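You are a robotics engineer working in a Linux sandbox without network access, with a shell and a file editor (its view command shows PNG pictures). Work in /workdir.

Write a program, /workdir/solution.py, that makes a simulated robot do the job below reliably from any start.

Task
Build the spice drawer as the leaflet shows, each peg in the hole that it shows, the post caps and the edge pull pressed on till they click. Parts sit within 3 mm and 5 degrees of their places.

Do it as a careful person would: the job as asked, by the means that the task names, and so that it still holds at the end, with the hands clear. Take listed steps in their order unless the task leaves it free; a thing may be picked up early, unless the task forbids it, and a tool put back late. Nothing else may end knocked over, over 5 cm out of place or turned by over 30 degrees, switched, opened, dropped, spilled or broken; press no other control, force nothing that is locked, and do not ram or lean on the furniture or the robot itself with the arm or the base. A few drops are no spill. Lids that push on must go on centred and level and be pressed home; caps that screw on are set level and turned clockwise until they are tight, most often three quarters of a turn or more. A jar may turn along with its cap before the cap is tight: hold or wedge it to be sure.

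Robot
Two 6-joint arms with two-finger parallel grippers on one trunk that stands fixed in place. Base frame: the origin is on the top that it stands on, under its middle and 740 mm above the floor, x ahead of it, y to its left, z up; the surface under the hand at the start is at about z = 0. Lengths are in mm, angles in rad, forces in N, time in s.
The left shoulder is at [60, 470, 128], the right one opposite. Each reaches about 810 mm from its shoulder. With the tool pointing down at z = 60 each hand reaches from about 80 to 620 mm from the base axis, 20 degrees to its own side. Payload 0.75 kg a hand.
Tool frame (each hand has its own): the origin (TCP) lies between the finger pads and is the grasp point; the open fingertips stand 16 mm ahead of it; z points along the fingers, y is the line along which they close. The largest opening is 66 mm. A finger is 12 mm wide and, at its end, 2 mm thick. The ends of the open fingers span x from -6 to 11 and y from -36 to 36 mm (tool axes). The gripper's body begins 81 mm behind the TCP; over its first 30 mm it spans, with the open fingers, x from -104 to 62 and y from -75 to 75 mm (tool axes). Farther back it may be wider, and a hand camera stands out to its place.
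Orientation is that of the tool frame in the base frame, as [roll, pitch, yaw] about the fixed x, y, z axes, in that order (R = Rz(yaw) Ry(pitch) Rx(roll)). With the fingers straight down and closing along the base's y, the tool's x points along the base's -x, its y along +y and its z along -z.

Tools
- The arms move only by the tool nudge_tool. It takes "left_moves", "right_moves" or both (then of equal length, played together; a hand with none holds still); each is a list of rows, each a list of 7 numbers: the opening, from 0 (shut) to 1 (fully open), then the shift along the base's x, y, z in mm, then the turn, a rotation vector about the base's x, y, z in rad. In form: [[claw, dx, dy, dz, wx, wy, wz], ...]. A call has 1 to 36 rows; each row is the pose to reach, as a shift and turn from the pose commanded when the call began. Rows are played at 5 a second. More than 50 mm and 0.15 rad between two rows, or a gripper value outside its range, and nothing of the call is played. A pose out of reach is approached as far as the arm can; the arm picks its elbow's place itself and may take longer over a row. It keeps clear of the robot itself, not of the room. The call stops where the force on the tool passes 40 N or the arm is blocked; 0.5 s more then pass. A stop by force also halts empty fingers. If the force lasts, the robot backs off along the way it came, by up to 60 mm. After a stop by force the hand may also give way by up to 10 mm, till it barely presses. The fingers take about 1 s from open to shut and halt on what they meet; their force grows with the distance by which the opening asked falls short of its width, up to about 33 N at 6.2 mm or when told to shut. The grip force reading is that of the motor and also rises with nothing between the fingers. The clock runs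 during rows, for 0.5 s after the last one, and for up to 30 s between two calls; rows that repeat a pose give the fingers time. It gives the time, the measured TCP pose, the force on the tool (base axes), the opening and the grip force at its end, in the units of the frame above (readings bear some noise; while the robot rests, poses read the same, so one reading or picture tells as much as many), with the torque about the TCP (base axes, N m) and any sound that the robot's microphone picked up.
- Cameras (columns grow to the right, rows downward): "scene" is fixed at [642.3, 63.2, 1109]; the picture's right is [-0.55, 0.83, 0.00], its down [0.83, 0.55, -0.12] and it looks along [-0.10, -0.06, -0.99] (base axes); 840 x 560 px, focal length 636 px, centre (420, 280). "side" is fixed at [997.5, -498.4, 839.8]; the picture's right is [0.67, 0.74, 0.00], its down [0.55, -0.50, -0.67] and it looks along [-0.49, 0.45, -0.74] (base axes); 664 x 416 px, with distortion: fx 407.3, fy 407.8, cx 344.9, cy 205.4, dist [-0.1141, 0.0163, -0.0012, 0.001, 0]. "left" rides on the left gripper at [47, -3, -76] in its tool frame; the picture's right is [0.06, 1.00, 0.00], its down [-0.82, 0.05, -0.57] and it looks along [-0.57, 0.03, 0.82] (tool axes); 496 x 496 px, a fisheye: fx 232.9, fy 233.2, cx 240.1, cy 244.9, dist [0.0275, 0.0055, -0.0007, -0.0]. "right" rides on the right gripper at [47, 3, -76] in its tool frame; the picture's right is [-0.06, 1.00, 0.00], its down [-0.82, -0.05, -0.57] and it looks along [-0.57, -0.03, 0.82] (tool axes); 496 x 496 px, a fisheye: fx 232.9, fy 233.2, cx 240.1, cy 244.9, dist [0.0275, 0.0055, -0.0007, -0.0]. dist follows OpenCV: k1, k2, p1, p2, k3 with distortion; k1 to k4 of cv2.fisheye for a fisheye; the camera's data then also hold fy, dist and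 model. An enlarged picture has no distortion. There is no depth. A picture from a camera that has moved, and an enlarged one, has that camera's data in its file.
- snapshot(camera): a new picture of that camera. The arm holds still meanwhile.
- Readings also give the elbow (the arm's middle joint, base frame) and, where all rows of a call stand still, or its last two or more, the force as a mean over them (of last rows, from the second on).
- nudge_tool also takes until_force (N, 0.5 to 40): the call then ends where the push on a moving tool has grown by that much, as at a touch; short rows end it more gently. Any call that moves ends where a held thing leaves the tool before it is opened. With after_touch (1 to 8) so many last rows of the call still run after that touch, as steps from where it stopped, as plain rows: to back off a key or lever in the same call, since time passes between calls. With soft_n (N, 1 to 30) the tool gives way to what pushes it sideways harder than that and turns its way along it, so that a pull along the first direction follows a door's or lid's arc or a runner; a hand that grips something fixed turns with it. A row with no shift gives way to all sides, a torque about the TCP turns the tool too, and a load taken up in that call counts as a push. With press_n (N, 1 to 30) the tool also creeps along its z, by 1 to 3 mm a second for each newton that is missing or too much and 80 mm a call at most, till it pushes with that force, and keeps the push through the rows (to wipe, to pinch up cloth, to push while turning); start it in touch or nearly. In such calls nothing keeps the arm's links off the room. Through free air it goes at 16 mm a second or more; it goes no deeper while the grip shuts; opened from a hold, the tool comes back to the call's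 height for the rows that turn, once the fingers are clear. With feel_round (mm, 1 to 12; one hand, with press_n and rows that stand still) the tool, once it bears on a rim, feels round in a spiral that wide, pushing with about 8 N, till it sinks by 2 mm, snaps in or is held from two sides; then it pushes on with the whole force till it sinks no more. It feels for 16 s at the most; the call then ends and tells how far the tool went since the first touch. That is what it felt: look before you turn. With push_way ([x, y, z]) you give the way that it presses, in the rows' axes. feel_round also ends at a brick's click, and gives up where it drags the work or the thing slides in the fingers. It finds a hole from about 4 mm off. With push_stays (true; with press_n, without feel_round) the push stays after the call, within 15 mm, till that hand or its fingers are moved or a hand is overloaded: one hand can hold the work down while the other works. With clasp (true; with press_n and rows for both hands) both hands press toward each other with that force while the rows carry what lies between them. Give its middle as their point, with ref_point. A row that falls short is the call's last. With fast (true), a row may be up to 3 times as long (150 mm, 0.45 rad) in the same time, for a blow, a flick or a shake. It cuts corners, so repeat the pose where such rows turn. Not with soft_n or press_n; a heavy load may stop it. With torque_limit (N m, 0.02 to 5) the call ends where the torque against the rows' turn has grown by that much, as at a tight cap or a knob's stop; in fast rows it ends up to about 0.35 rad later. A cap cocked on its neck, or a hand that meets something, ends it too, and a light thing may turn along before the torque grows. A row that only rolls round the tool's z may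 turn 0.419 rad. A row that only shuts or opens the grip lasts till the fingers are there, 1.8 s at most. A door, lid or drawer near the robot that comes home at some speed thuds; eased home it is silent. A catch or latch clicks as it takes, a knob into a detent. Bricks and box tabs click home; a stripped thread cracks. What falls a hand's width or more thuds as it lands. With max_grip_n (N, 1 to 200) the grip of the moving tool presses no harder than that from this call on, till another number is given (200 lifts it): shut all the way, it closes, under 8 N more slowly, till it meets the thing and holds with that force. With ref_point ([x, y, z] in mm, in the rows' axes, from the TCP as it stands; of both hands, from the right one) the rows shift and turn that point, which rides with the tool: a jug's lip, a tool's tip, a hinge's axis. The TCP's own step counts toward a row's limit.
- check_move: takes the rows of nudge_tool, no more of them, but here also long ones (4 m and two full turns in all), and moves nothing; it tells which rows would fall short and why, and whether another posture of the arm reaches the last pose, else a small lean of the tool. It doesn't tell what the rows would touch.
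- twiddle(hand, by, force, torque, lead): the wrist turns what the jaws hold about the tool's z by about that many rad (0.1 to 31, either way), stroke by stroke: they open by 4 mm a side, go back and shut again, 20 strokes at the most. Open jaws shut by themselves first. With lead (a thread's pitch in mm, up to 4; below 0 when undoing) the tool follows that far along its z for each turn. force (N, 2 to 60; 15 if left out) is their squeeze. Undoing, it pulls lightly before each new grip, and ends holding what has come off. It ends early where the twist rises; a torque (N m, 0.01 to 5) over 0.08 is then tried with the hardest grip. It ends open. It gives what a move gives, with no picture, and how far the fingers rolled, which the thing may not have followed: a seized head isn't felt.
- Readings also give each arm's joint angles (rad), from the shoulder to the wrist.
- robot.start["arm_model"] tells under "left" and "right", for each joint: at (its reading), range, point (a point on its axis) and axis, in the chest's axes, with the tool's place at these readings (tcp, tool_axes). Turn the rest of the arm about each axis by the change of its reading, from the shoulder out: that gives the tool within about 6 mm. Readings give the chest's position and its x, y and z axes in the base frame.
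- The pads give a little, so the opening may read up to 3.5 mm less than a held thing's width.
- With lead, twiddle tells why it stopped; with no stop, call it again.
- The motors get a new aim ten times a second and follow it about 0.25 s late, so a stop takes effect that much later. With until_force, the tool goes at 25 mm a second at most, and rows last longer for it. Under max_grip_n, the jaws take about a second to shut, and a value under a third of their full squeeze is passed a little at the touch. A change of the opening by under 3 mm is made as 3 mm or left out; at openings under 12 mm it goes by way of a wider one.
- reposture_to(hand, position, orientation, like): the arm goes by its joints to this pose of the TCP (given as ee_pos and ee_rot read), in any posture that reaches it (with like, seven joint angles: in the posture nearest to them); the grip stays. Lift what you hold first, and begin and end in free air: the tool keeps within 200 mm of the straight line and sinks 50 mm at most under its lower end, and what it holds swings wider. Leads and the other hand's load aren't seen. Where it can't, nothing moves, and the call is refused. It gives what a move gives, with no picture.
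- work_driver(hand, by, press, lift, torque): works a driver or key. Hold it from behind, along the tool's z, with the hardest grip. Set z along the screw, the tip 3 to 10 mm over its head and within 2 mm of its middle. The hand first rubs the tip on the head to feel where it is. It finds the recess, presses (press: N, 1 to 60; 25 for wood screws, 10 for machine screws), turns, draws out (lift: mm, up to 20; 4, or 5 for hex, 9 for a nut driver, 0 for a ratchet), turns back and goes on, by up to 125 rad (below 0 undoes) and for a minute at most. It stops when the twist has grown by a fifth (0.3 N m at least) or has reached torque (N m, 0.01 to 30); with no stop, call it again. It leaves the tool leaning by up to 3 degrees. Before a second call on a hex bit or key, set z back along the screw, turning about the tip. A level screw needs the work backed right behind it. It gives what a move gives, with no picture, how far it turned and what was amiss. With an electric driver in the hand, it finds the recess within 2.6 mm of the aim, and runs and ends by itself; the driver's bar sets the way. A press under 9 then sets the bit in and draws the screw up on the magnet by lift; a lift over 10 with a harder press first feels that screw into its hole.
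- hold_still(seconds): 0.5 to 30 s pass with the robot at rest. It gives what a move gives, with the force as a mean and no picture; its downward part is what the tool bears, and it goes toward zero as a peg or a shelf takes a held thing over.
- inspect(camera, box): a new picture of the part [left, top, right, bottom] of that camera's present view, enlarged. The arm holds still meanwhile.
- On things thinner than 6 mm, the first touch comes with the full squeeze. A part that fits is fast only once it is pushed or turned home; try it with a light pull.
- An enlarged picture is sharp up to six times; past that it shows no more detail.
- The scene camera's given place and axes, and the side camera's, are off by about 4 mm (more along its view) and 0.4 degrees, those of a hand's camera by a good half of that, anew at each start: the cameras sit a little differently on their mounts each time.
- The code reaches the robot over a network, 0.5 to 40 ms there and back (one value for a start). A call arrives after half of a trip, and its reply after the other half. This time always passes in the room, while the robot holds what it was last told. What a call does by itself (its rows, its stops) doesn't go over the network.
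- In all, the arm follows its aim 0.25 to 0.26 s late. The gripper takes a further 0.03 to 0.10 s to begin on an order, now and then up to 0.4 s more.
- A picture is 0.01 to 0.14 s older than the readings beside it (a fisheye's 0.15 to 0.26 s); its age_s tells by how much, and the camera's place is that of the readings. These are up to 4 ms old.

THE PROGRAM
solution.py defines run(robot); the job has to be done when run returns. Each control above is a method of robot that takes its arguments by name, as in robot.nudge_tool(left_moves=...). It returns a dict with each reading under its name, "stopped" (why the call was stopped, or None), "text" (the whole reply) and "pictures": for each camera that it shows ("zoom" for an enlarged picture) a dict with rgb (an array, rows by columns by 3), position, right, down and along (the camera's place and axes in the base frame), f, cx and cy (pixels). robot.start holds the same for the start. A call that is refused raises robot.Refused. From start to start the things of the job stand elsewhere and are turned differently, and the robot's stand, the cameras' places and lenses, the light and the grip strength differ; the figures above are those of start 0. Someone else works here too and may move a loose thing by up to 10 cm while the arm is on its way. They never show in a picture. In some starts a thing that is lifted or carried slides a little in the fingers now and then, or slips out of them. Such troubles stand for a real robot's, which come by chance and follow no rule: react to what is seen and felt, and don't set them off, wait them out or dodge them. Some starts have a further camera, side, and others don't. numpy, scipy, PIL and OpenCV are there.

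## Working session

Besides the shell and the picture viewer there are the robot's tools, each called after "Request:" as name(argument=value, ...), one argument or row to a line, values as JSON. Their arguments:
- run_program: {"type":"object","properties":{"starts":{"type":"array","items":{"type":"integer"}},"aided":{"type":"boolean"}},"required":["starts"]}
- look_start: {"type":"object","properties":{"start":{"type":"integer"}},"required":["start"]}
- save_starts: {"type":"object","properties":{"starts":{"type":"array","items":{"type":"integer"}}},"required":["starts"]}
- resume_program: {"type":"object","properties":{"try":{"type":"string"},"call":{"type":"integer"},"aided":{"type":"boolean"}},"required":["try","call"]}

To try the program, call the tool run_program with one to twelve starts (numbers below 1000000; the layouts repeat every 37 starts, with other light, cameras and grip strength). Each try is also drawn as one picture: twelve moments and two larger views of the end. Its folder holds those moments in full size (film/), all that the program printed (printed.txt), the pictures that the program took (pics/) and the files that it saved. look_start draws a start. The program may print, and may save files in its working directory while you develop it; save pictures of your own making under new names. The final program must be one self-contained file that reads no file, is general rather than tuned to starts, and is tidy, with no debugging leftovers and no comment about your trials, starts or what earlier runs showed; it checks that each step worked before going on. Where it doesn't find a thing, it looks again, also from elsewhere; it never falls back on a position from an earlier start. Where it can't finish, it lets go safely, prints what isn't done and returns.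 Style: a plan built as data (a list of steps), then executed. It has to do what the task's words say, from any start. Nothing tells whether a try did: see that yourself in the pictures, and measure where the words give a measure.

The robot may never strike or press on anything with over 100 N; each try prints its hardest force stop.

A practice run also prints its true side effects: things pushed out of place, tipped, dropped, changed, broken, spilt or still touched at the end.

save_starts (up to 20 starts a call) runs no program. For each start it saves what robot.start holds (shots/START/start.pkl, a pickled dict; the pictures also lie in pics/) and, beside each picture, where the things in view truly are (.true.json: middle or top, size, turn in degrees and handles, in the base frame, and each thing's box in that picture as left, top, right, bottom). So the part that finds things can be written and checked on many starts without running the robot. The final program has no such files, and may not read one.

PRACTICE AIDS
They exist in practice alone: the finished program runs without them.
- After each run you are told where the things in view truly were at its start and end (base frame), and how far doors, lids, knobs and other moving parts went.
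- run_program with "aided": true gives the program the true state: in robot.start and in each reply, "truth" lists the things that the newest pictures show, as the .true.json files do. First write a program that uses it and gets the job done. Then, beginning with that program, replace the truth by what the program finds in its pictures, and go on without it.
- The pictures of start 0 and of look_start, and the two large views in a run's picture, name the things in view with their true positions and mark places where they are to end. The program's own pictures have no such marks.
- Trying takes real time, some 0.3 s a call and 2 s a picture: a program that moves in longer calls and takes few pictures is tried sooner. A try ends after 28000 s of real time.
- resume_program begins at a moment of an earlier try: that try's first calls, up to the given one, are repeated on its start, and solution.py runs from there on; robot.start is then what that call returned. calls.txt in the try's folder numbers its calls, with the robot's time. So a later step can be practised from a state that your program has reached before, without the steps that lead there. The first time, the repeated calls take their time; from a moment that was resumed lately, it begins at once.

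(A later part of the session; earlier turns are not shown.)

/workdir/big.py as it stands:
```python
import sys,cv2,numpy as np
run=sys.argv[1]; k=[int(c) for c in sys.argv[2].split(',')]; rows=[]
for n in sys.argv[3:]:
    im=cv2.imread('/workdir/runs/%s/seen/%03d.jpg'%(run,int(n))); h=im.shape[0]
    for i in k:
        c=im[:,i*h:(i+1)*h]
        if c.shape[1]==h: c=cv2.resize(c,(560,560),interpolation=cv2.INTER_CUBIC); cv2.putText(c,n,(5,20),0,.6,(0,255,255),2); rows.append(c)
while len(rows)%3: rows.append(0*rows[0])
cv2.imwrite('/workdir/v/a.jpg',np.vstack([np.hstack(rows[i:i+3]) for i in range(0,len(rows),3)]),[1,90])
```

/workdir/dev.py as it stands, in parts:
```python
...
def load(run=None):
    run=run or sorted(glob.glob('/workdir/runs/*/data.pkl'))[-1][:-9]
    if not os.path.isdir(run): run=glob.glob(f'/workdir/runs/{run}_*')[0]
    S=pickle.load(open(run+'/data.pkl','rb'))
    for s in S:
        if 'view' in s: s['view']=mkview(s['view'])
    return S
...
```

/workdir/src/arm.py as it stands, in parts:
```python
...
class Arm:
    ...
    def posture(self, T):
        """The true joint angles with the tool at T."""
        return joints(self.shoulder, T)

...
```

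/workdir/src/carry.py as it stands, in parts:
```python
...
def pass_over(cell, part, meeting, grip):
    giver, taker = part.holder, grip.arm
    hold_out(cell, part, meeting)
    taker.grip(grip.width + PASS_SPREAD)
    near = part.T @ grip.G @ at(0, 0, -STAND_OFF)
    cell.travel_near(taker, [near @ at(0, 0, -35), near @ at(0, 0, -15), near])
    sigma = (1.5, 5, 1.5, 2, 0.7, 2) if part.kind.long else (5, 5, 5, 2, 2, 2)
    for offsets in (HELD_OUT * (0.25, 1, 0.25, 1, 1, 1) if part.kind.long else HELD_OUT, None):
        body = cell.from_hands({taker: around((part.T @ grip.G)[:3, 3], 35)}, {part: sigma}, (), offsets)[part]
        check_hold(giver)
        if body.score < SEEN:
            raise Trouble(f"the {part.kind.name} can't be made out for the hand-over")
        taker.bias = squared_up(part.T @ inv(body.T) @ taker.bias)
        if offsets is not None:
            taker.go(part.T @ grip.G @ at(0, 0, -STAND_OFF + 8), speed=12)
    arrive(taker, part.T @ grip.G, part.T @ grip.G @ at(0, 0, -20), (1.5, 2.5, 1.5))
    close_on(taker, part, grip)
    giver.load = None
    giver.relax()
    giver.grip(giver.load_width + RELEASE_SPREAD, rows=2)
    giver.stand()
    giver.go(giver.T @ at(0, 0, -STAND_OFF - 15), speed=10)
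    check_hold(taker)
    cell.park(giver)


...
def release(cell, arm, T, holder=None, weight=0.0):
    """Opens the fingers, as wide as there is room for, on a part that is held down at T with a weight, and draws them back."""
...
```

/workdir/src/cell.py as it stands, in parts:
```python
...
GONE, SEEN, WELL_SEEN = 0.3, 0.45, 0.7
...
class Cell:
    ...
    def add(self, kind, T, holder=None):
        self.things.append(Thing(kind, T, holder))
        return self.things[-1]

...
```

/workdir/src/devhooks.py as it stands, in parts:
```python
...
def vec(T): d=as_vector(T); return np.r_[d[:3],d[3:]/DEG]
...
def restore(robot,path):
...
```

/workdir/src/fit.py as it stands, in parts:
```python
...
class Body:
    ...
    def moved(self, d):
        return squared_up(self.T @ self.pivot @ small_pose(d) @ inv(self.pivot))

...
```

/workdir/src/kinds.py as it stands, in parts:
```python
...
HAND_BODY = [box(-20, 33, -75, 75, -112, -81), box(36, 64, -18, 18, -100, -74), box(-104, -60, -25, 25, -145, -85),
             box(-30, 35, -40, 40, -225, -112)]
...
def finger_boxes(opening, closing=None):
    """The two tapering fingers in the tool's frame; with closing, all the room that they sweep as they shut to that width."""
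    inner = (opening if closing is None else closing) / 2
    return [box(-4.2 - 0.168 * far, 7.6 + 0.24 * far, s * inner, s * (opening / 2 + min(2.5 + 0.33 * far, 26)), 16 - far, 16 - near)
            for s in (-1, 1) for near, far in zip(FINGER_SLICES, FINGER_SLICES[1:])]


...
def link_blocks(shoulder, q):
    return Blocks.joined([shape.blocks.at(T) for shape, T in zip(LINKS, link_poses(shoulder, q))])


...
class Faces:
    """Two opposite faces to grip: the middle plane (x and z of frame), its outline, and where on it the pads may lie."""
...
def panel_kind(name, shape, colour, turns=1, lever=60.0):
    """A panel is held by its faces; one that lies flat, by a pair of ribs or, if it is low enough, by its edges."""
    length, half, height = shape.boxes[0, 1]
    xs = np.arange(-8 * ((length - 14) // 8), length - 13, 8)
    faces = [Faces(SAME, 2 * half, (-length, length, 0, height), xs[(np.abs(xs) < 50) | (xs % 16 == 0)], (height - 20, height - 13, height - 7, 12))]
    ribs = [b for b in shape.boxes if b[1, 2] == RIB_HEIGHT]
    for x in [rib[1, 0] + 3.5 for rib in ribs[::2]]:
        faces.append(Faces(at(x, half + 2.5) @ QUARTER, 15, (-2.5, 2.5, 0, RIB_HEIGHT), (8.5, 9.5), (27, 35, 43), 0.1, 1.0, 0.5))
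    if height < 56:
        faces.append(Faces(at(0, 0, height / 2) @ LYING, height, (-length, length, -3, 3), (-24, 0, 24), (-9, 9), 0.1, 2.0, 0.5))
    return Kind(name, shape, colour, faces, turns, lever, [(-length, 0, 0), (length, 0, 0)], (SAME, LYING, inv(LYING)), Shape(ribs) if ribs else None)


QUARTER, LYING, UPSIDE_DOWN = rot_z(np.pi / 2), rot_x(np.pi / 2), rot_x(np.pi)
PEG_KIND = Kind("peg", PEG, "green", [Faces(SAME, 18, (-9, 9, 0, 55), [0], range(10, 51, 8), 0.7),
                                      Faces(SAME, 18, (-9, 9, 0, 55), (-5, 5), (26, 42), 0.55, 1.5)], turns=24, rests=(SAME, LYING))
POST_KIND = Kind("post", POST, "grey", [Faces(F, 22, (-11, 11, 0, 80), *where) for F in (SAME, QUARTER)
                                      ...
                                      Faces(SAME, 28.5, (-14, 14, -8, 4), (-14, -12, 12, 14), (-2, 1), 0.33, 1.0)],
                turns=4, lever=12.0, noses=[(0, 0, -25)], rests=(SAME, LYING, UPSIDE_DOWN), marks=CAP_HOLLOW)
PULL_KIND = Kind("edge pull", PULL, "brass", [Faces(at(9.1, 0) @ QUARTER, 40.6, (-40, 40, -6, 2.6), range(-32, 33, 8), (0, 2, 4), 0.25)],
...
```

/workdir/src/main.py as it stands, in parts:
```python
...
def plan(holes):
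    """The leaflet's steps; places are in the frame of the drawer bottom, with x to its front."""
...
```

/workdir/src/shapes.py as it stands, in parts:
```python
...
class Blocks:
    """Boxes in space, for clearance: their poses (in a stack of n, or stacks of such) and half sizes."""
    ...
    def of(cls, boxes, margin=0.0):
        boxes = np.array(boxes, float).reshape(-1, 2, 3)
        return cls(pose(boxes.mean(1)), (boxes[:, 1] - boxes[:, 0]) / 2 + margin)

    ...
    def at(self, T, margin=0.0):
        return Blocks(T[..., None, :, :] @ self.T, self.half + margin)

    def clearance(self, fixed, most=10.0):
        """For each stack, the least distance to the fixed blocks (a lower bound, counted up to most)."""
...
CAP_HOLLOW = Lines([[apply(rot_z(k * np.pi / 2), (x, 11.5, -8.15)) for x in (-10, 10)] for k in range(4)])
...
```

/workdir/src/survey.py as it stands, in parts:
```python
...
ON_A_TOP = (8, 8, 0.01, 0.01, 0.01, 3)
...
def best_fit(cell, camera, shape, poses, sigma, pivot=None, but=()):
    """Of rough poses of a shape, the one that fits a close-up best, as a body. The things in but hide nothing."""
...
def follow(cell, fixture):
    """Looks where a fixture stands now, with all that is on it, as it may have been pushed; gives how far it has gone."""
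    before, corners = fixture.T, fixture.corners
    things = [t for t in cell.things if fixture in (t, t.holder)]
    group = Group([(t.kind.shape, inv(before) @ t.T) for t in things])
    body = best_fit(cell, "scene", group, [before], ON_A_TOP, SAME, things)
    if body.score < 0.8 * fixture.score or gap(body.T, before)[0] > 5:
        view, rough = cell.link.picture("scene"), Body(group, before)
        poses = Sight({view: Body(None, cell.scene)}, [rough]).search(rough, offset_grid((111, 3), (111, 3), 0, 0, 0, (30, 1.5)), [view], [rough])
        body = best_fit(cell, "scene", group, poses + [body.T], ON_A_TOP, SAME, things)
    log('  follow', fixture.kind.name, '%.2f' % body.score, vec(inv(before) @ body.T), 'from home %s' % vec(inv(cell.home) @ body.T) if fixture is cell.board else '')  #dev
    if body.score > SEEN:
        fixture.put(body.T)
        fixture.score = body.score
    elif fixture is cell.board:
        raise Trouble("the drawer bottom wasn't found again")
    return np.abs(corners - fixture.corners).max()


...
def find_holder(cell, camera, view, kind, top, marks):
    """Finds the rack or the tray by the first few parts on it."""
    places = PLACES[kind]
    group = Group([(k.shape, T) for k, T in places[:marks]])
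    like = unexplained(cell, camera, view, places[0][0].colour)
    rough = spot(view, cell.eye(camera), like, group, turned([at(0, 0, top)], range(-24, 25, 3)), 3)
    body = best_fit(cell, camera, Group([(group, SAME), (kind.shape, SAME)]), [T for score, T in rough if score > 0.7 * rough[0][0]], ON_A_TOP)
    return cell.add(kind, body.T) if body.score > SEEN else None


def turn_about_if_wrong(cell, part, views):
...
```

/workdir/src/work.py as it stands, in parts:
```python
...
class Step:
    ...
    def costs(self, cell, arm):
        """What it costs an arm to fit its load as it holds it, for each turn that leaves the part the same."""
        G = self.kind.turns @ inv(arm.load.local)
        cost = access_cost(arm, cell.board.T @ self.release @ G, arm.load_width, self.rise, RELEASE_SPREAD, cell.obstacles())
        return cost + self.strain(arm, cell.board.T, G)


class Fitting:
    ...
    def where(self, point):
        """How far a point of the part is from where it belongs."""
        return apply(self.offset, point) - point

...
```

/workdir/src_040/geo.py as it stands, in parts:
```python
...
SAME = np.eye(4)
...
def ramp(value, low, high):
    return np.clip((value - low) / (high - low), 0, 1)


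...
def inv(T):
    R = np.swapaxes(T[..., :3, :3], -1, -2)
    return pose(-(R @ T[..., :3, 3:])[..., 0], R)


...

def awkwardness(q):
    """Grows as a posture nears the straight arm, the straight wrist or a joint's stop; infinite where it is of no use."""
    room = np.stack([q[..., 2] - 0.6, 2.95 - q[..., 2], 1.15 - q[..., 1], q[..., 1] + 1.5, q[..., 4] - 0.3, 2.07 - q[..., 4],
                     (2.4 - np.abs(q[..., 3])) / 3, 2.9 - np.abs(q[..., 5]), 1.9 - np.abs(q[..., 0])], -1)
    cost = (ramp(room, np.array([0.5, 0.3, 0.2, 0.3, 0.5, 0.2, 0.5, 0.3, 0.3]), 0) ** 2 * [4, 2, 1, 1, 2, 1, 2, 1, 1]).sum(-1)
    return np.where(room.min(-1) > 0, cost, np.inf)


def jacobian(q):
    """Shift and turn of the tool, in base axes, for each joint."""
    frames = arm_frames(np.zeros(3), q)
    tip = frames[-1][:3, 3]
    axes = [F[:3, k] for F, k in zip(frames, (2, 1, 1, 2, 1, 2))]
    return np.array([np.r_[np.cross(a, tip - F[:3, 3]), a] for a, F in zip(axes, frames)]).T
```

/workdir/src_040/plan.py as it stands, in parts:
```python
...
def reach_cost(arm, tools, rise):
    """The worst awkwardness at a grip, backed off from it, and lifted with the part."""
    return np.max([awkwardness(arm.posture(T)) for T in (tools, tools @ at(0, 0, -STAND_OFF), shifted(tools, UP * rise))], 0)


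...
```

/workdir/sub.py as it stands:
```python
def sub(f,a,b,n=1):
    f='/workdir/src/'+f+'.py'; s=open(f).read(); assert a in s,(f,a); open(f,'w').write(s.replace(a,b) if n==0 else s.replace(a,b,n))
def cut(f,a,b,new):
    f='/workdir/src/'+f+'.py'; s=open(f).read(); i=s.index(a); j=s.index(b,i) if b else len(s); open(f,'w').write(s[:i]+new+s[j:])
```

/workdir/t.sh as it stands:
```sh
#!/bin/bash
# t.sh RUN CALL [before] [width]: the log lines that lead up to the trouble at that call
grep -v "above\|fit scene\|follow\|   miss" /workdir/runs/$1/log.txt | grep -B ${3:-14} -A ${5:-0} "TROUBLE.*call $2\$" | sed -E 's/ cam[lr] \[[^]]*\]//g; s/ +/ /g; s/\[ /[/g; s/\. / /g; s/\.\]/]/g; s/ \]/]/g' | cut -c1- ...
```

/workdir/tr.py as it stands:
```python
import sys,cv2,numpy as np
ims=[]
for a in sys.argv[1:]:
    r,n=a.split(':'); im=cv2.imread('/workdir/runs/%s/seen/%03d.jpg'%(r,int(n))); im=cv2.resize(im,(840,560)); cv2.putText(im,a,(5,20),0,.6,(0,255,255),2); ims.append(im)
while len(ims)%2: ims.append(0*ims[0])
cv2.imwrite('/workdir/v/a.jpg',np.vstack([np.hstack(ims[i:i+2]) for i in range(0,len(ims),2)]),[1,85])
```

```bash
cd /workdir && cat > /tmp/e.py <<'EOF'
from sub import *
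cut('geo','def awkwardness','def jacobian','''def awkwardness(q):
    """Grows as a posture nears the straight arm, the straight wrist or a joint's stop; infinite where it is of no use."""
    room = np.stack([q[..., 2] - 0.6, 2.95 - q[..., 2], 1.15 - q[..., 1], q[..., 1] + 1.5, q[..., 4] - 0.3, 2.07 - q[..., 4],
                     (2.4 - np.abs(q[..., 3])) / 3, 2.9 - np.abs(q[..., 5]), 1.9 - np.abs(q[..., 0])], -1)
    cost = ramp(room, np.array([0.5, 0.3, 0.2, 0.3, 0.5, 0.2, 0.5, 0.3, 0.3]), 0) ** 2 * [4, 2, 1, 1, 2, 1, 2, 1, 1] + 60 * np.maximum(-room, 0)
    return np.where((room > [-0.18, 0, -0.02, 0, -0.13, 0, 0, 0, 0]).all(-1), cost.sum(-1), np.inf)


''')
sub('kinds','(SAME, LYING, inv(LYING)), Shape','(SAME, LYING), Shape')
sub('kinds','rests=(SAME, LYING, UPSIDE_DOWN), marks=CAP_HOLLOW','rests=(SAME, LYING), marks=CAP_HOLLOW')
sub('kinds','Faces(SAME, 18, (-9, 9, 0, 55), (-5, 5), (26, 42), 0.55, 1.5)]','Faces(SAME, 18, (-9, 9, 0, 55), (-7, -4, 4, 7), (12, 26, 42), 0.5, 1.5)]')
sub('survey','''    return cell.add(kind, body.T) if body.score > SEEN else None

''','''    if body.score < SEEN:
        return None
    holder = cell.add(kind, body.T)
    for part, place in places:
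        cell.add(part, body.T @ place, holder)
    return holder

''')
sub('survey','''        body = best_fit(cell, "scene", group, poses + [body.T], ON_A_TOP, SAME, things)
''','''        moved = best_fit(cell, "scene", group, poses, ON_A_TOP, SAME, things)
        body = moved if moved.score > body.score + 0.05 else body
''')
EOF
./py /tmp/e.py; ./t.sh 041_start72 1099 1 >/dev/null; grep -n "TROUBLE\|SNAG" runs/041_start72/log.txt | cut -c1-90;  sed -n '/^STEP 12 /,/TROUBLE/p' runs/041_start72/log.txt | grep -v "above\|   miss\|fit scene\|hand [lr] [lr]\|lined" | sed -E 's/ cam[lr] \[[^]]*\]//g; s/array//g; s/ +/ /g; s/\[ /[/g; s/\. / /g; s/\.\]/]/g; s/ \]/]/g' | cut -c1-170
```

```text
69:TROUBLE the right arm met something call 91
194:TROUBLE the peg didn't stay in its place call 314
348:TROUBLE there is no way to get a peg to its place call 508
658:SNAG the oak front panel didn't go home call 1099
662:TROUBLE the oak front panel didn't go home call 1105
749:SNAG the oak front panel didn't go home call 1265
753:TROUBLE the oak front panel didn't go home call 1271
1111:TROUBLE the left arm fell short call 1897
1160:TROUBLE the cap didn't stay in its place call 1966
1208:TROUBLE the cap didn't stay in its place call 2034
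1247:TROUBLE the fingers didn't close on the cap call 2082
1273:TROUBLE the left arm fell short call 2113
1276:TROUBLE the left arm fell short call 2116
STEP 12 the oak front panel at (108, 0) on the drawer bottom
 follow drawer bottom 0.68 [0 0.4 0 0 -0 0] from home [-22.8 -12.3 0 0 -0 11.7]
 route 4.9 [287.7 -280 7.7] [('r', ([-23.6, 0 , 60.8]), 'h0 p0.26 r0'), ('l', ([46 , 0 , 56.6]), 'h180 p0.92 r1')]
 #258 hand r drawer 0.76/10 oak 0.69/454 [0.2 0.2 -0 -0 -0 -0.2] err[1.4 3.3 1.5]
 marks oak front panel [6.1 -9.2]
 #259 hand r drawer 0.35/4 oak 0.75/464 [0 0 -0.1 0.1 -0.1 -0.1] err[1.4 3.3 1.4]
 closed r 15.5 off [-0.6 0.7 -1.1 -0.3 -0.2 0.1] F 29.5
 #260 hand l oak 0.77/454 [-1.3 1.3 0.1 -0.2 0 -0.2] err[1.4 3.7 -0.8]
 #261 hand l oak 0.49/509 [-0.3 -0.3 -0.4 -0.3 -0 -0.3] err[3.1 4.5 -0.7]
 closed l 15.5 off [0.2 -0.3 -1.3 -0.1 -0.3 0.2] F 30.2
 watch 3.6 [-196.7 -50.2 88.7] y [-1 -0.2 -0]
 look [0.2 -5.5 123.8] tilt [-1.5 -1.2 0.5] F [-1.1 0.2 -0.7] call 1006
 look [-2.6 -0.4 84.8] tilt [0.3 1.1 -0.3] F [0.5 -0.9 0.8] call 1012
 felt [-5 0.9 76.8] tilt [-0 3.8 0] F [1.7 -0.1 1.5] call 1015
 look [-2.3 1.3 80.4] tilt [-0 1.1 -0.2] F [1.7 -0.1 1.5] call 1019
 look [-2.2 -1 84.8] tilt [0 0.1 0.1] F [0.2 -0.5 -1.1] call 1025
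 felt [-3.7 -0.2 77.9] tilt [0.1 3.4 0] F [-0.3 -0.6 1.3] call 1032
 look [-0 -0.6 87.6] tilt [-0 -1.4 0.1] F [1.2 -1.5 -0.3] call 1038
 felt [-4.2 0.2 76.9] tilt [0 3.8 -0.3] F [0.6 -0.3 1.3] call 1045
 look [-1.9 0.2 80] tilt [0 1.3 -0.4] F [0.6 -0.3 1.3] call 1049
 look [-2.1 -0.7 83.2] tilt [0.1 0.5 -0.1] F [-0.2 -0.1 0.1] call 1055
 felt [-2.5 -1.2 74.8] tilt [-0.1 3.4 0.1] F [0.8 -0.6 -0.7] call 1056
 look [-2.5 -1.6 75.2] tilt [-0.1 3.2 -0.1] F [0.8 -0.6 -0.7] call 1060
 held back -0.4
 look [1.7 0 86.6] tilt [-0.2 3.1 -0.4] F [-1.6 0.3 -0.2] call 1067
 felt [1 -0.3 78.1] tilt [-0 0.7 0.1] F [-1.1 2.6 1.4] call 1074
 held back 0.0
 look [1.7 2.3 81.6] tilt [-0.1 2.8 -0.7] F [0.4 1.3 0.6] call 1080
 felt [2.3 -2.1 72.4] tilt [0.1 0 0.5] F [-0.7 2.2 0.3] call 1087
 held back -0.3
 look [2.4 -2 71.1] tilt [-0.1 -0.1 0.1] F [-0.7 2.2 0.3] call 1091
 held back 0.0
 look [0.3 -1 71.2] tilt [0 -0.4 0.4] F [3.4 1 0.9] call 1096
 lower [-0.1 -1 50.8] tilt [-0.2 -0.1 0.2] F [5.3 0.9 -0.1] call 1097
 lower [0.1 -1.3 31.2] tilt [-0.1 0.1 0.2] F [2.5 0.8 1.1] call 1098
 lower [-1.5 -2.1 20.9] tilt [-0.4 1 0.3] F [1.6 1.4 7.7] call 1099
SNAG the oak front panel didn't go home call 1099
 held back 0.4
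 look [-0.4 -1.7 23.2] tilt [-1.2 0.5 0.1] F [-1.7 0.9 1.7] call 1104
TROUBLE the oak front panel didn't go home call 1105
```

```bash
cd /workdir && grep -n "hand [lr] [lr]" runs/041_start72/log.txt | sed -n '/^6[0-6][0-9]:/p' | cut -c1-24 | tr '\n' ' '; grep -n "hand [lr] [lr]" runs/041_start66/log.txt | awk -F: '$1>560 && $1<700' | cut -c1-24 | tr '\n' ' '; grep -n "SNAG" runs/041_start66/log.txt runs/041_start74/log.txt; cat > why.py <<'EOF'
"""why.py RUN N STEP: clearance of the holding hand at the step's release pose"""
from rp import *
run=sys.argv[1]; k=int(sys.argv[2])
for n in sys.argv[3:]:
    cell,d=restore(None,'runs/%s/seen/%03d.pkl'%(run,int(n))); holes=pickle.load(open('runs/%s/cp_00.pkl'%run,'rb'))['extra']['holes']
    step=[s for s in plan(holes) if isinstance(s,Step)]; step=step[k-1 if k<9 else k-2]; arm=next(a for a in cell.arms if a.load)
    print(n,step,'costs',step.costs(cell,arm),'slid',vec(arm.load.local@arm.grasp))
    for G in step.kind.turns[:4]@inv(arm.load.local):
        T=cell.board.T@step.release@G; print('  reach %.1f'%reach_cost(arm,T,step.rise),arm.posture(T)*10)
        for t in cell.things:
            if t is arm.load: continue
            B=t.kind.shape.blocks.at(t.T,t.kind.margin)
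            r=[Blocks.of(finger_boxes(arm.load_width+9,arm.load_width)).at(T).clearance(B),Blocks.of(HAND_BODY).at(T).clearance(B),link_blocks(arm.shoulder,arm.posture(T)).clearance(B,20.)-10]
            if min(r)<6: print('    ',t.kind.name,t.local[:3,3],np.array(r))
EOF
```

```text
602:  #262 hand l r draw 605:  #263 hand l r draw 609:  #264 hand l r draw 612:  #265 hand l r draw 619:  #266 hand l r draw 625:  #267 hand l r draw 628:  #268 hand l r draw 631:  #269 hand l r draw 634:  #270 hand l r draw 642:  #271 hand l r draw 649:  #272 hand l r draw 652:  #273 hand l r draw 659:  #274 hand l r draw 563:  #232 hand r l draw 570:  #233 hand r l draw 573:  #234 hand r l draw 591:  #241 hand l r draw 594:  #242 hand l r draw 598:  #243 hand l r draw 601:  #244 hand l r draw 608:  #245 hand l r draw 611:  #246 hand l r draw 618:  #247 hand l r draw 621:  #248 hand l r draw 637:  #253 hand r l draw 640:  #254 hand r l draw 645:  #255 hand r l draw 651:  #256 hand r l draw 656:  #257 hand r l draw 661:  #258 hand r l draw 666:  #259 hand r l draw 672:  #260 hand r l draw 676:  #261 hand r l draw 679:  #262 hand r l draw 686:  #263 hand r l draw 689:  #264 hand r l draw 696:  #265 hand r l draw runs/041_start66/log.txt:389:SNAG the peg met with too much force call 692
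runs/041_start66/log.txt:695:SNAG the oak front panel didn't go home call 1199
runs/041_start74/log.txt:666:SNAG the long divider didn't go home call 1109
```

```bash
cd /workdir && ./py why.py 041_start72 12 263 273; ./py why.py 041_start66 12 264; sed -n '684,699p' runs/041_start66/log.txt | grep -v "hand r l" | sed -E 's/ +/ /g' | cut -c1-120;  sed -n '640,670p' runs/041_start74/log.txt | grep -v "lined" | sed -E 's/ +/ /g; s/(#[0-9]+) hand.*/\1/' | cut -c1-120; ./py big.py 041_start72 0,2,3 274
```

```text
263 the oak front panel at (108, 0) on the drawer bottom costs [inf] slid [ 2.2  0.  -2.   0.  -2.   0. ]
  reach 0.0 [ -4.    7.   13.  -11.    8.6 -15.1]
     post [108. 128.  -0.] [-0.5  4.4 10. ]
273 the oak front panel at (108, 0) on the drawer bottom costs [inf] slid [  4.1   0.   -1.7   0.  -11.    0. ]
  reach 0.2 [ -3.7   7.2  13.7 -13.7   8.9 -12.6]
     plain side panel [  0. 128.   0.] [-1.3  0.4 10. ]
     post [108. 128.  -0.] [-3.  -9.6 10. ]
264 the oak front panel at (108, 0) on the drawer bottom costs [inf] slid [-2.5 -0.   2.9 -0.  -7.8 -0. ]
  reach 0.5 [ 4.   8.3 10.8 11.6 10.2 14.7]
     long divider [49.  -0.5 -0. ] [10.  -5.4 10. ]
     post [ 108. -128.    0.] [ 2.1  9.  10. ]
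 lined [-4. -0.4 84.8] tilt [ 0.1 -2.7 -0.2] F [-4.5 -1.3 -2. ] call 1186
 felt [-2.5 -1. 73.6] tilt [-0.1 -0.3 0.2] F [-5.3 -1.6 -2.1] call 1187
 held back -0.2
 look [-2.5 -1.3 73.6] tilt [-0.4 -0.4 0.2] F [-5.3 -1.6 -2.1] call 1191
 held back -0.3
 look [-0.6 -2.1 68.4] tilt [ 0.5 -0.1 0.3] F [-3.5 -2. -2.2] call 1196
 lower [-1.2 -1.1 48.4] tilt [0.2 0.2 0. ] F [0.1 0.4 0. ] call 1197
 lower [-0.7 -1.6 28.3] tilt [0. 0.2 0.2] F [1.2 0.7 0.2] call 1198
 lower [ 2.1 -3.2 21.1] tilt [-1.2 -0.5 0.6] F [-0.7 -1.8 14.3] call 1199
SNAG the oak front panel didn't go home call 1199
 held back -0.3
 look [ 1.6 -2.8 21.5] tilt [-1.5 -0.1 0. ] F [ 0.3 -1. -2.5] call 1204
TROUBLE the oak front panel didn't go home call 1205
 watch 3.0 [ -2.8 254.1 115. ] y [0.2 1. 0. ]
 #254
 look [-0. -2.4 89.5] tilt [-0.1 0.6 0.5] F [0.3 0. 1.2] call 1069
 #255
 look [ 4.6 2.8 65.7] tilt [ 0.8 -1.6 -0.2] F [-0.2 0.4 0.4] call 1075
 felt [ 4.7 -0.6 64.4] tilt [ 0.3 -3.6 0.3] F [-4.3 -6. -2. ] call 1082
 #256
 look [ 4.8 -1. 64.3] tilt [ 0.2 -3.7 0.5] F [-4.3 -6. -2. ] call 1086
 #257
 held back 0.2
 look [ 0.2 -1. 73.2] tilt [ 0.6 -2.9 0.3] F [5.8 5.9 1.3] call 1093
 felt [-1.9 -0.9 64.9] tilt [-0.2 -0.3 0.1] F [ 4.6 5. -0.3] call 1100
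 #258
 held back -0.0
 look [-3.7 -0.7 59.1] tilt [-0.3 2.5 -0.1] F [ 4.6 5. -0.3] call 1104
 #259
 held back -0.0
 look [-2.6 -1.7 67.3] tilt [-1.2 2.2 -0.2] F [-3.5 -4.3 0.9] call 1109
SNAG the long divider didn't go home call 1109
 #260
 held back -0.1
 look [-4.5 -3.5 61.7] tilt [-0.8 3.4 0.3] F [3.5 4.3 0.5] call 1114
TROUBLE the long divider didn't go home call 1115
```

View /workdir/v/a.jpg

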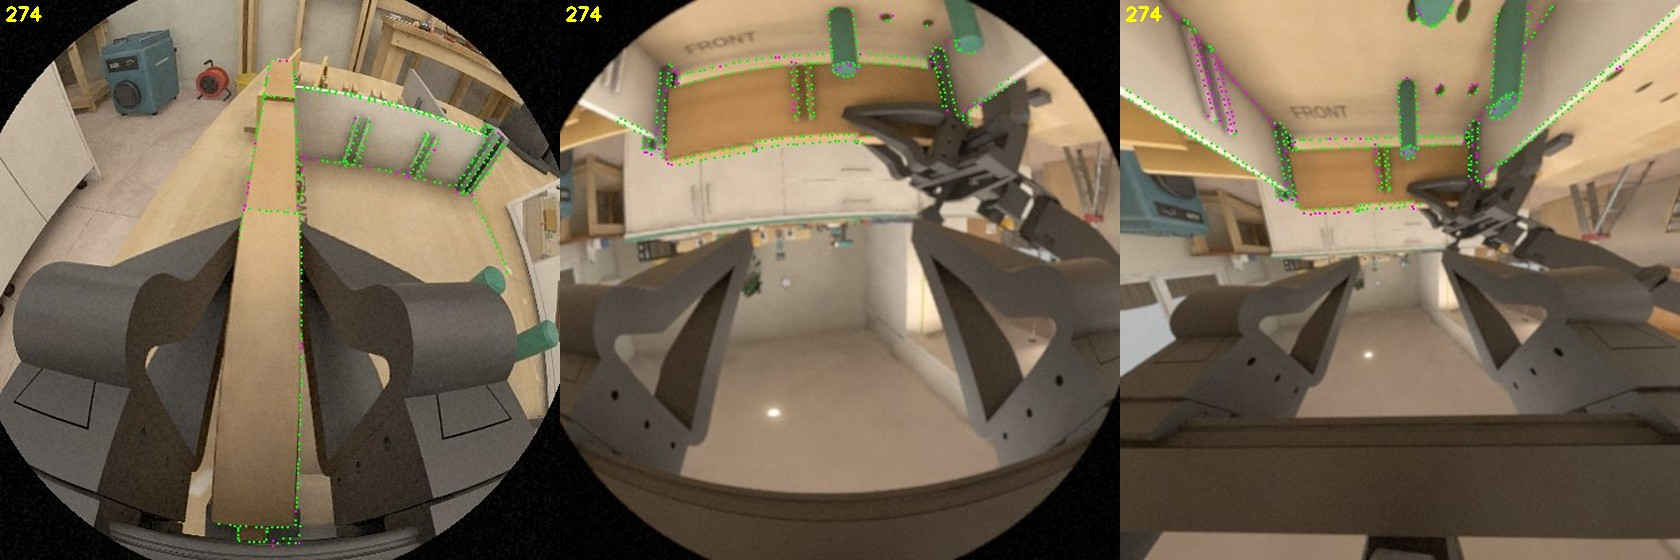

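```bash
cd /workdir && sed -n '1096,1162p' runs/041_start72/log.txt | grep -v "above\|fit scene\|follow [rt]" | sed -E 's/ cam[lr] \[[^]]*\]//g; s/array//g; s/ +/ /g; s/\[ /[/g; s/\. / /g; s/\.\]/]/g; s/ \]/]/g' | cut -c1-170; grep "^STEP 1[789]\|^STEP 2" runs/041_start72/log.txt
```

```text
 force 20 [-0.8 -0.3 0.9] tilt [-0.6 0.1 -0.6] F [3.7 2.8 19.2] call 1874
 #413 hand r l drawer 0.74/169 cap 0.61/441 [0.5 0.2 0.8 -1 -1.1 0.3] post 0.31/84
 seat cap 0.61/441 [0.5 0.2 0.8 -1 -1.1 0.3]
== checkpoint 18 call 1884 robot time 2821.7 real 4278 cpu 581
STEP 18 the cap at (108, 128) on the drawer bottom
 follow drawer bottom 0.72 [-0.1 0 0 0 -0 -0.1] from home [-23.9 -12.7 0 0 -0 11.5]
 route 2.8 [491.2 238.1 14.7] [('l', ([0 , 7.8, 7.1]), 'h-90 p1.18 r0')]
 #416 hand l drawer 0.89/394 cap 0.53/224 [-5.9 3.8 0 0.5 -0 -2]
 marks cap [-0 0.6]
 #417 hand l drawer 0.90/413 cap 0.50/234 [-0.8 -0.5 -0 -0.3 0 0.1]
 miss l [4.3 3 12.4] [13 -23 -3 -10 9 6]
 miss l [5.7 4.1 17.9] [17 -35 -1 -11 12 6]
TROUBLE the left arm fell short call 1897
 #418 at the trouble
 miss l [-6.8 -7.2 -14.8] [-23 22 14 8 -19 -12]
 follow drawer bottom 0.72 [0 -0 0 0 -0 -0] from home [-23.9 -12.7 0 0 -0 11.5]
 marks cap [-0 -2.6]
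 follow drawer bottom 0.72 [-0 -0 0 0 -0 -0] from home [-23.9 -12.7 0 0 -0 11.5]
 route 4.4 [553 297.2 27.1] [('l', ([0 , 1.3, 11.7]), 'h-90 p0.52 r0')]
 #432 hand l drawer 0.69/206 cap 0.86/223 [0.3 -0.2 0 -0.3 0 0.2]
 marks cap [-0 -33.9]
 #433 hand l drawer 0.69/195 cap 0.88/213 [0.4 -0.4 0 -0.1 -0 -0.3]
 closed l 27.6 off [-0.4 1 -0.9 -0.2 0.2 -0] F 29.8
 watch 5.7 [-2.4 -344.2 71.6] y [-0.2 1 0]
 #434 hand l r drawer 0.93/49 long 0.38/287 cap 0.75/398 [-0.3 0 0.2 0.1 -0.1 0.2] post 0.31/500
 look [-0.9 1.1 50.9] tilt [-0 0.1 0.3] F [1.5 -1.5 -0.5] call 1936
 #435 hand l r drawer 0.90/59 cap 0.75/457 [0.2 -0 -0.3 0 0.7 0.2] post 0.32/512
 look [0.7 0.1 21.6] tilt [4 3.4 0.1] F [0.3 -1.4 2.3] call 1941
 near [3.4 -3.3 12.6] tilt [7 6.9 -0.2] F [0.8 -0.7 1.8] call 1942
 down [3.8 -2.5 6.1] tilt [7.4 6.9 -0.1] F [-0.3 -0.2 1.2] call 1943
 drawn [-12.9 13.8 4.1] tilt [7.9 6.9 -1] F [-0.7 1 -1] call 1944
 level [-12.4 13.9 2.1] tilt [-0.4 -1.5 -1.2] F [-0.7 0.2 1.4] call 1945
 back [-0.8 2.4 -1.1] tilt [0.6 -0.4 -0.3] F [1.1 -1.9 2.8] call 1946
 force 4 [-0.5 1.1 -1.1] tilt [0.4 -0.3 0] F [-0.1 -1.5 4.9] call 1947
 force 8 [-0.4 1.9 -1.4] tilt [0.5 -0.2 0.1] F [-2.2 -1 11.7] call 1948
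 force 12 [-0.5 1.6 -1.4] tilt [0.6 -0.4 -0] F [-4.8 0.2 12.8] call 1949
 force 16 [-0.5 1.2 -1.4] tilt [0.8 -0.6 0.1] F [-2.7 0.2 15.1] call 1950
 force 20 [-0.3 0.8 -1.5] tilt [0.9 -0.7 0.1] F [-4.3 0.7 18.8] call 1951
 force 24 [-0.4 0.7 -1.8] tilt [0.9 -0.7 0.1] F [-0.6 -2 21.6] call 1952
 force 28 [-0.3 1 -1.9] tilt [1 -0.6 0.1] F [-2 -1.7 23.8] call 1953
 force 32 [-0.1 1.5 -2.2] tilt [1 -0.8 0.1] F [-0.9 -2.9 30.1] call 1954
 #436 hand l r drawer 0.90/51 cap 0.72/470 [-0.3 0 0.7 -0.5 -0.8 0.5] post 0.39/313
 look [-0.9 1.5 -1.1] tilt [0 -0.2 0.1] F [2.7 -1.6 0.4] call 1959
 #437 hand l r drawer 0.94/83 cap 0.25/386 [0.8 0.9 0.1 -1.2 0.7 -0.5]
 seat cap 0.25/386 [0.8 0.9 0.1 -1.2 0.7 -0.5]
TROUBLE the cap didn't stay in its place call 1966
 #438 at the trouble
STEP 2 the peg at (-22, 30) on the drawer bottom
STEP 17 the cap at (108, -128) on the drawer bottom
STEP 18 the cap at (108, 128) on the drawer bottom
```

```bash
cd /workdir && ./py big.py 041_start72 0,1,3 416 435 437 && cp v/a.jpg v/b.jpg; ./py - <<'EOF'
import cv2,numpy as np
a=cv2.imread('/workdir/v/b.jpg'); im=cv2.imread('/workdir/runs/041_start72/seen/418.jpg')[100:560,200:760]; a[:560,1120:]=cv2.resize(im,(560,560)) if False else a[:560,1120:]
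cv2.imwrite('/workdir/v/a.jpg',a)
EOF
```

```text
(no output)
```

View /workdir/v/a.jpg

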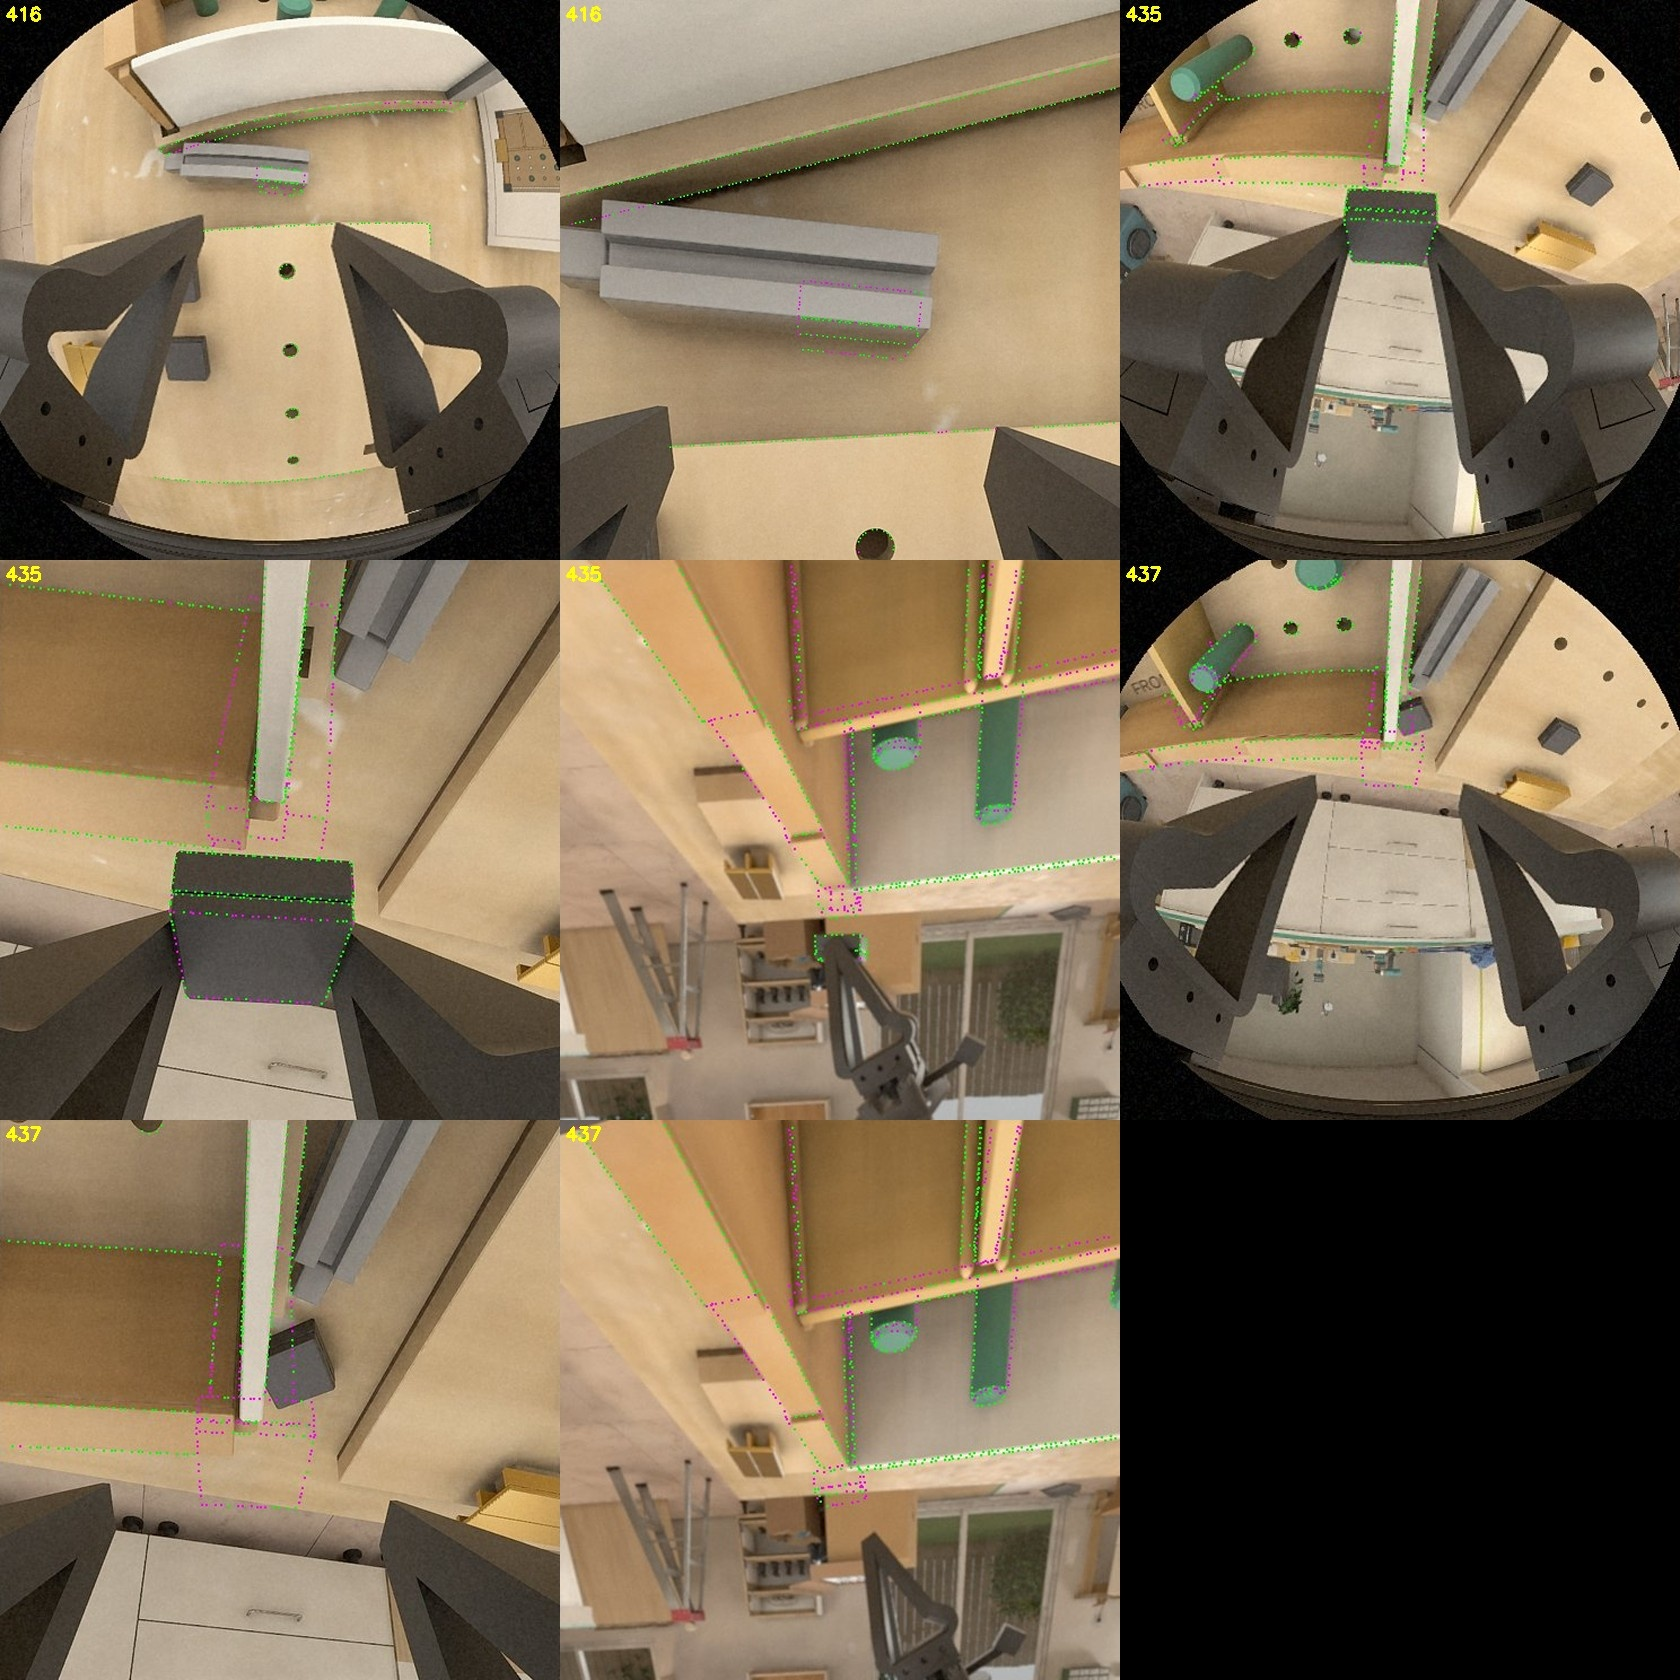

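```bash
cd /workdir && awk 'NR>655 && NR<860' runs/041_start72/log.txt | grep "post 0\.[0-4]\|TROUBLE\|SNAG\|at the trouble\|^STEP\|route\|heard" | sed -E 's/ cam[lr] \[[^]]*\]//g; s/array//g; s/ err\[[^]]*\]//g; s/\[[^]]*\]//g; s/ +/ /g' | cut -c1-150 | head -30; ./py tr.py $(grep -A1 "TROUBLE the oak" runs/041_start72/log.txt | grep -o "#[0-9]*" | sed 's/#/041_start72:/')
```

```text
SNAG the oak front panel didn't go home call 1099
TROUBLE the oak front panel didn't go home call 1105
 #275 at the trouble
 route 7.2 ), 'h-179 p1.12 r1'), ('r', (), 'h180 p0.00 r0'), ('l', (), 'h180 p0.92 r1')]
SNAG the oak front panel didn't go home call 1265
TROUBLE the oak front panel didn't go home call 1271
 #312 at the trouble
 ! 1275 nudge_tool 
 #317 above ribbed 0.87/256 plain 0.97/197 post 0.40/91 post 0.88/106 post 0.85/109 post 0.88/79 peg 0.85/63 peg 0.83/63 peg 0.85/64 peg 0.85/63 
 route 7.3 ), 'h179 p1.16 r1'), ('r', (), 'h180 p0.00 r0'), ('l', (), 'h180 p0.92 r1')]
 #331 hand l r drawer 0.86/122 post 0.19/213 oak 0.73/739 
 #332 hand l r drawer 0.86/126 post 0.20/207 oak 0.79/827 
 #333 hand l r drawer 0.86/127 post 0.30/192 oak 0.75/824 
 #334 hand l r drawer 0.86/130 post 0.23/178 oak 0.74/982 
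 #335 hand l r drawer 0.89/132 post 0.23/183 oak 0.74/945 
 #336 hand l r drawer 0.89/137 post 0.26/176 oak 0.76/834 
STEP 13 the back panel at (-108, 0) on the drawer bottom
 route 1.0 ), 'h180 p0.52 r1')]
```

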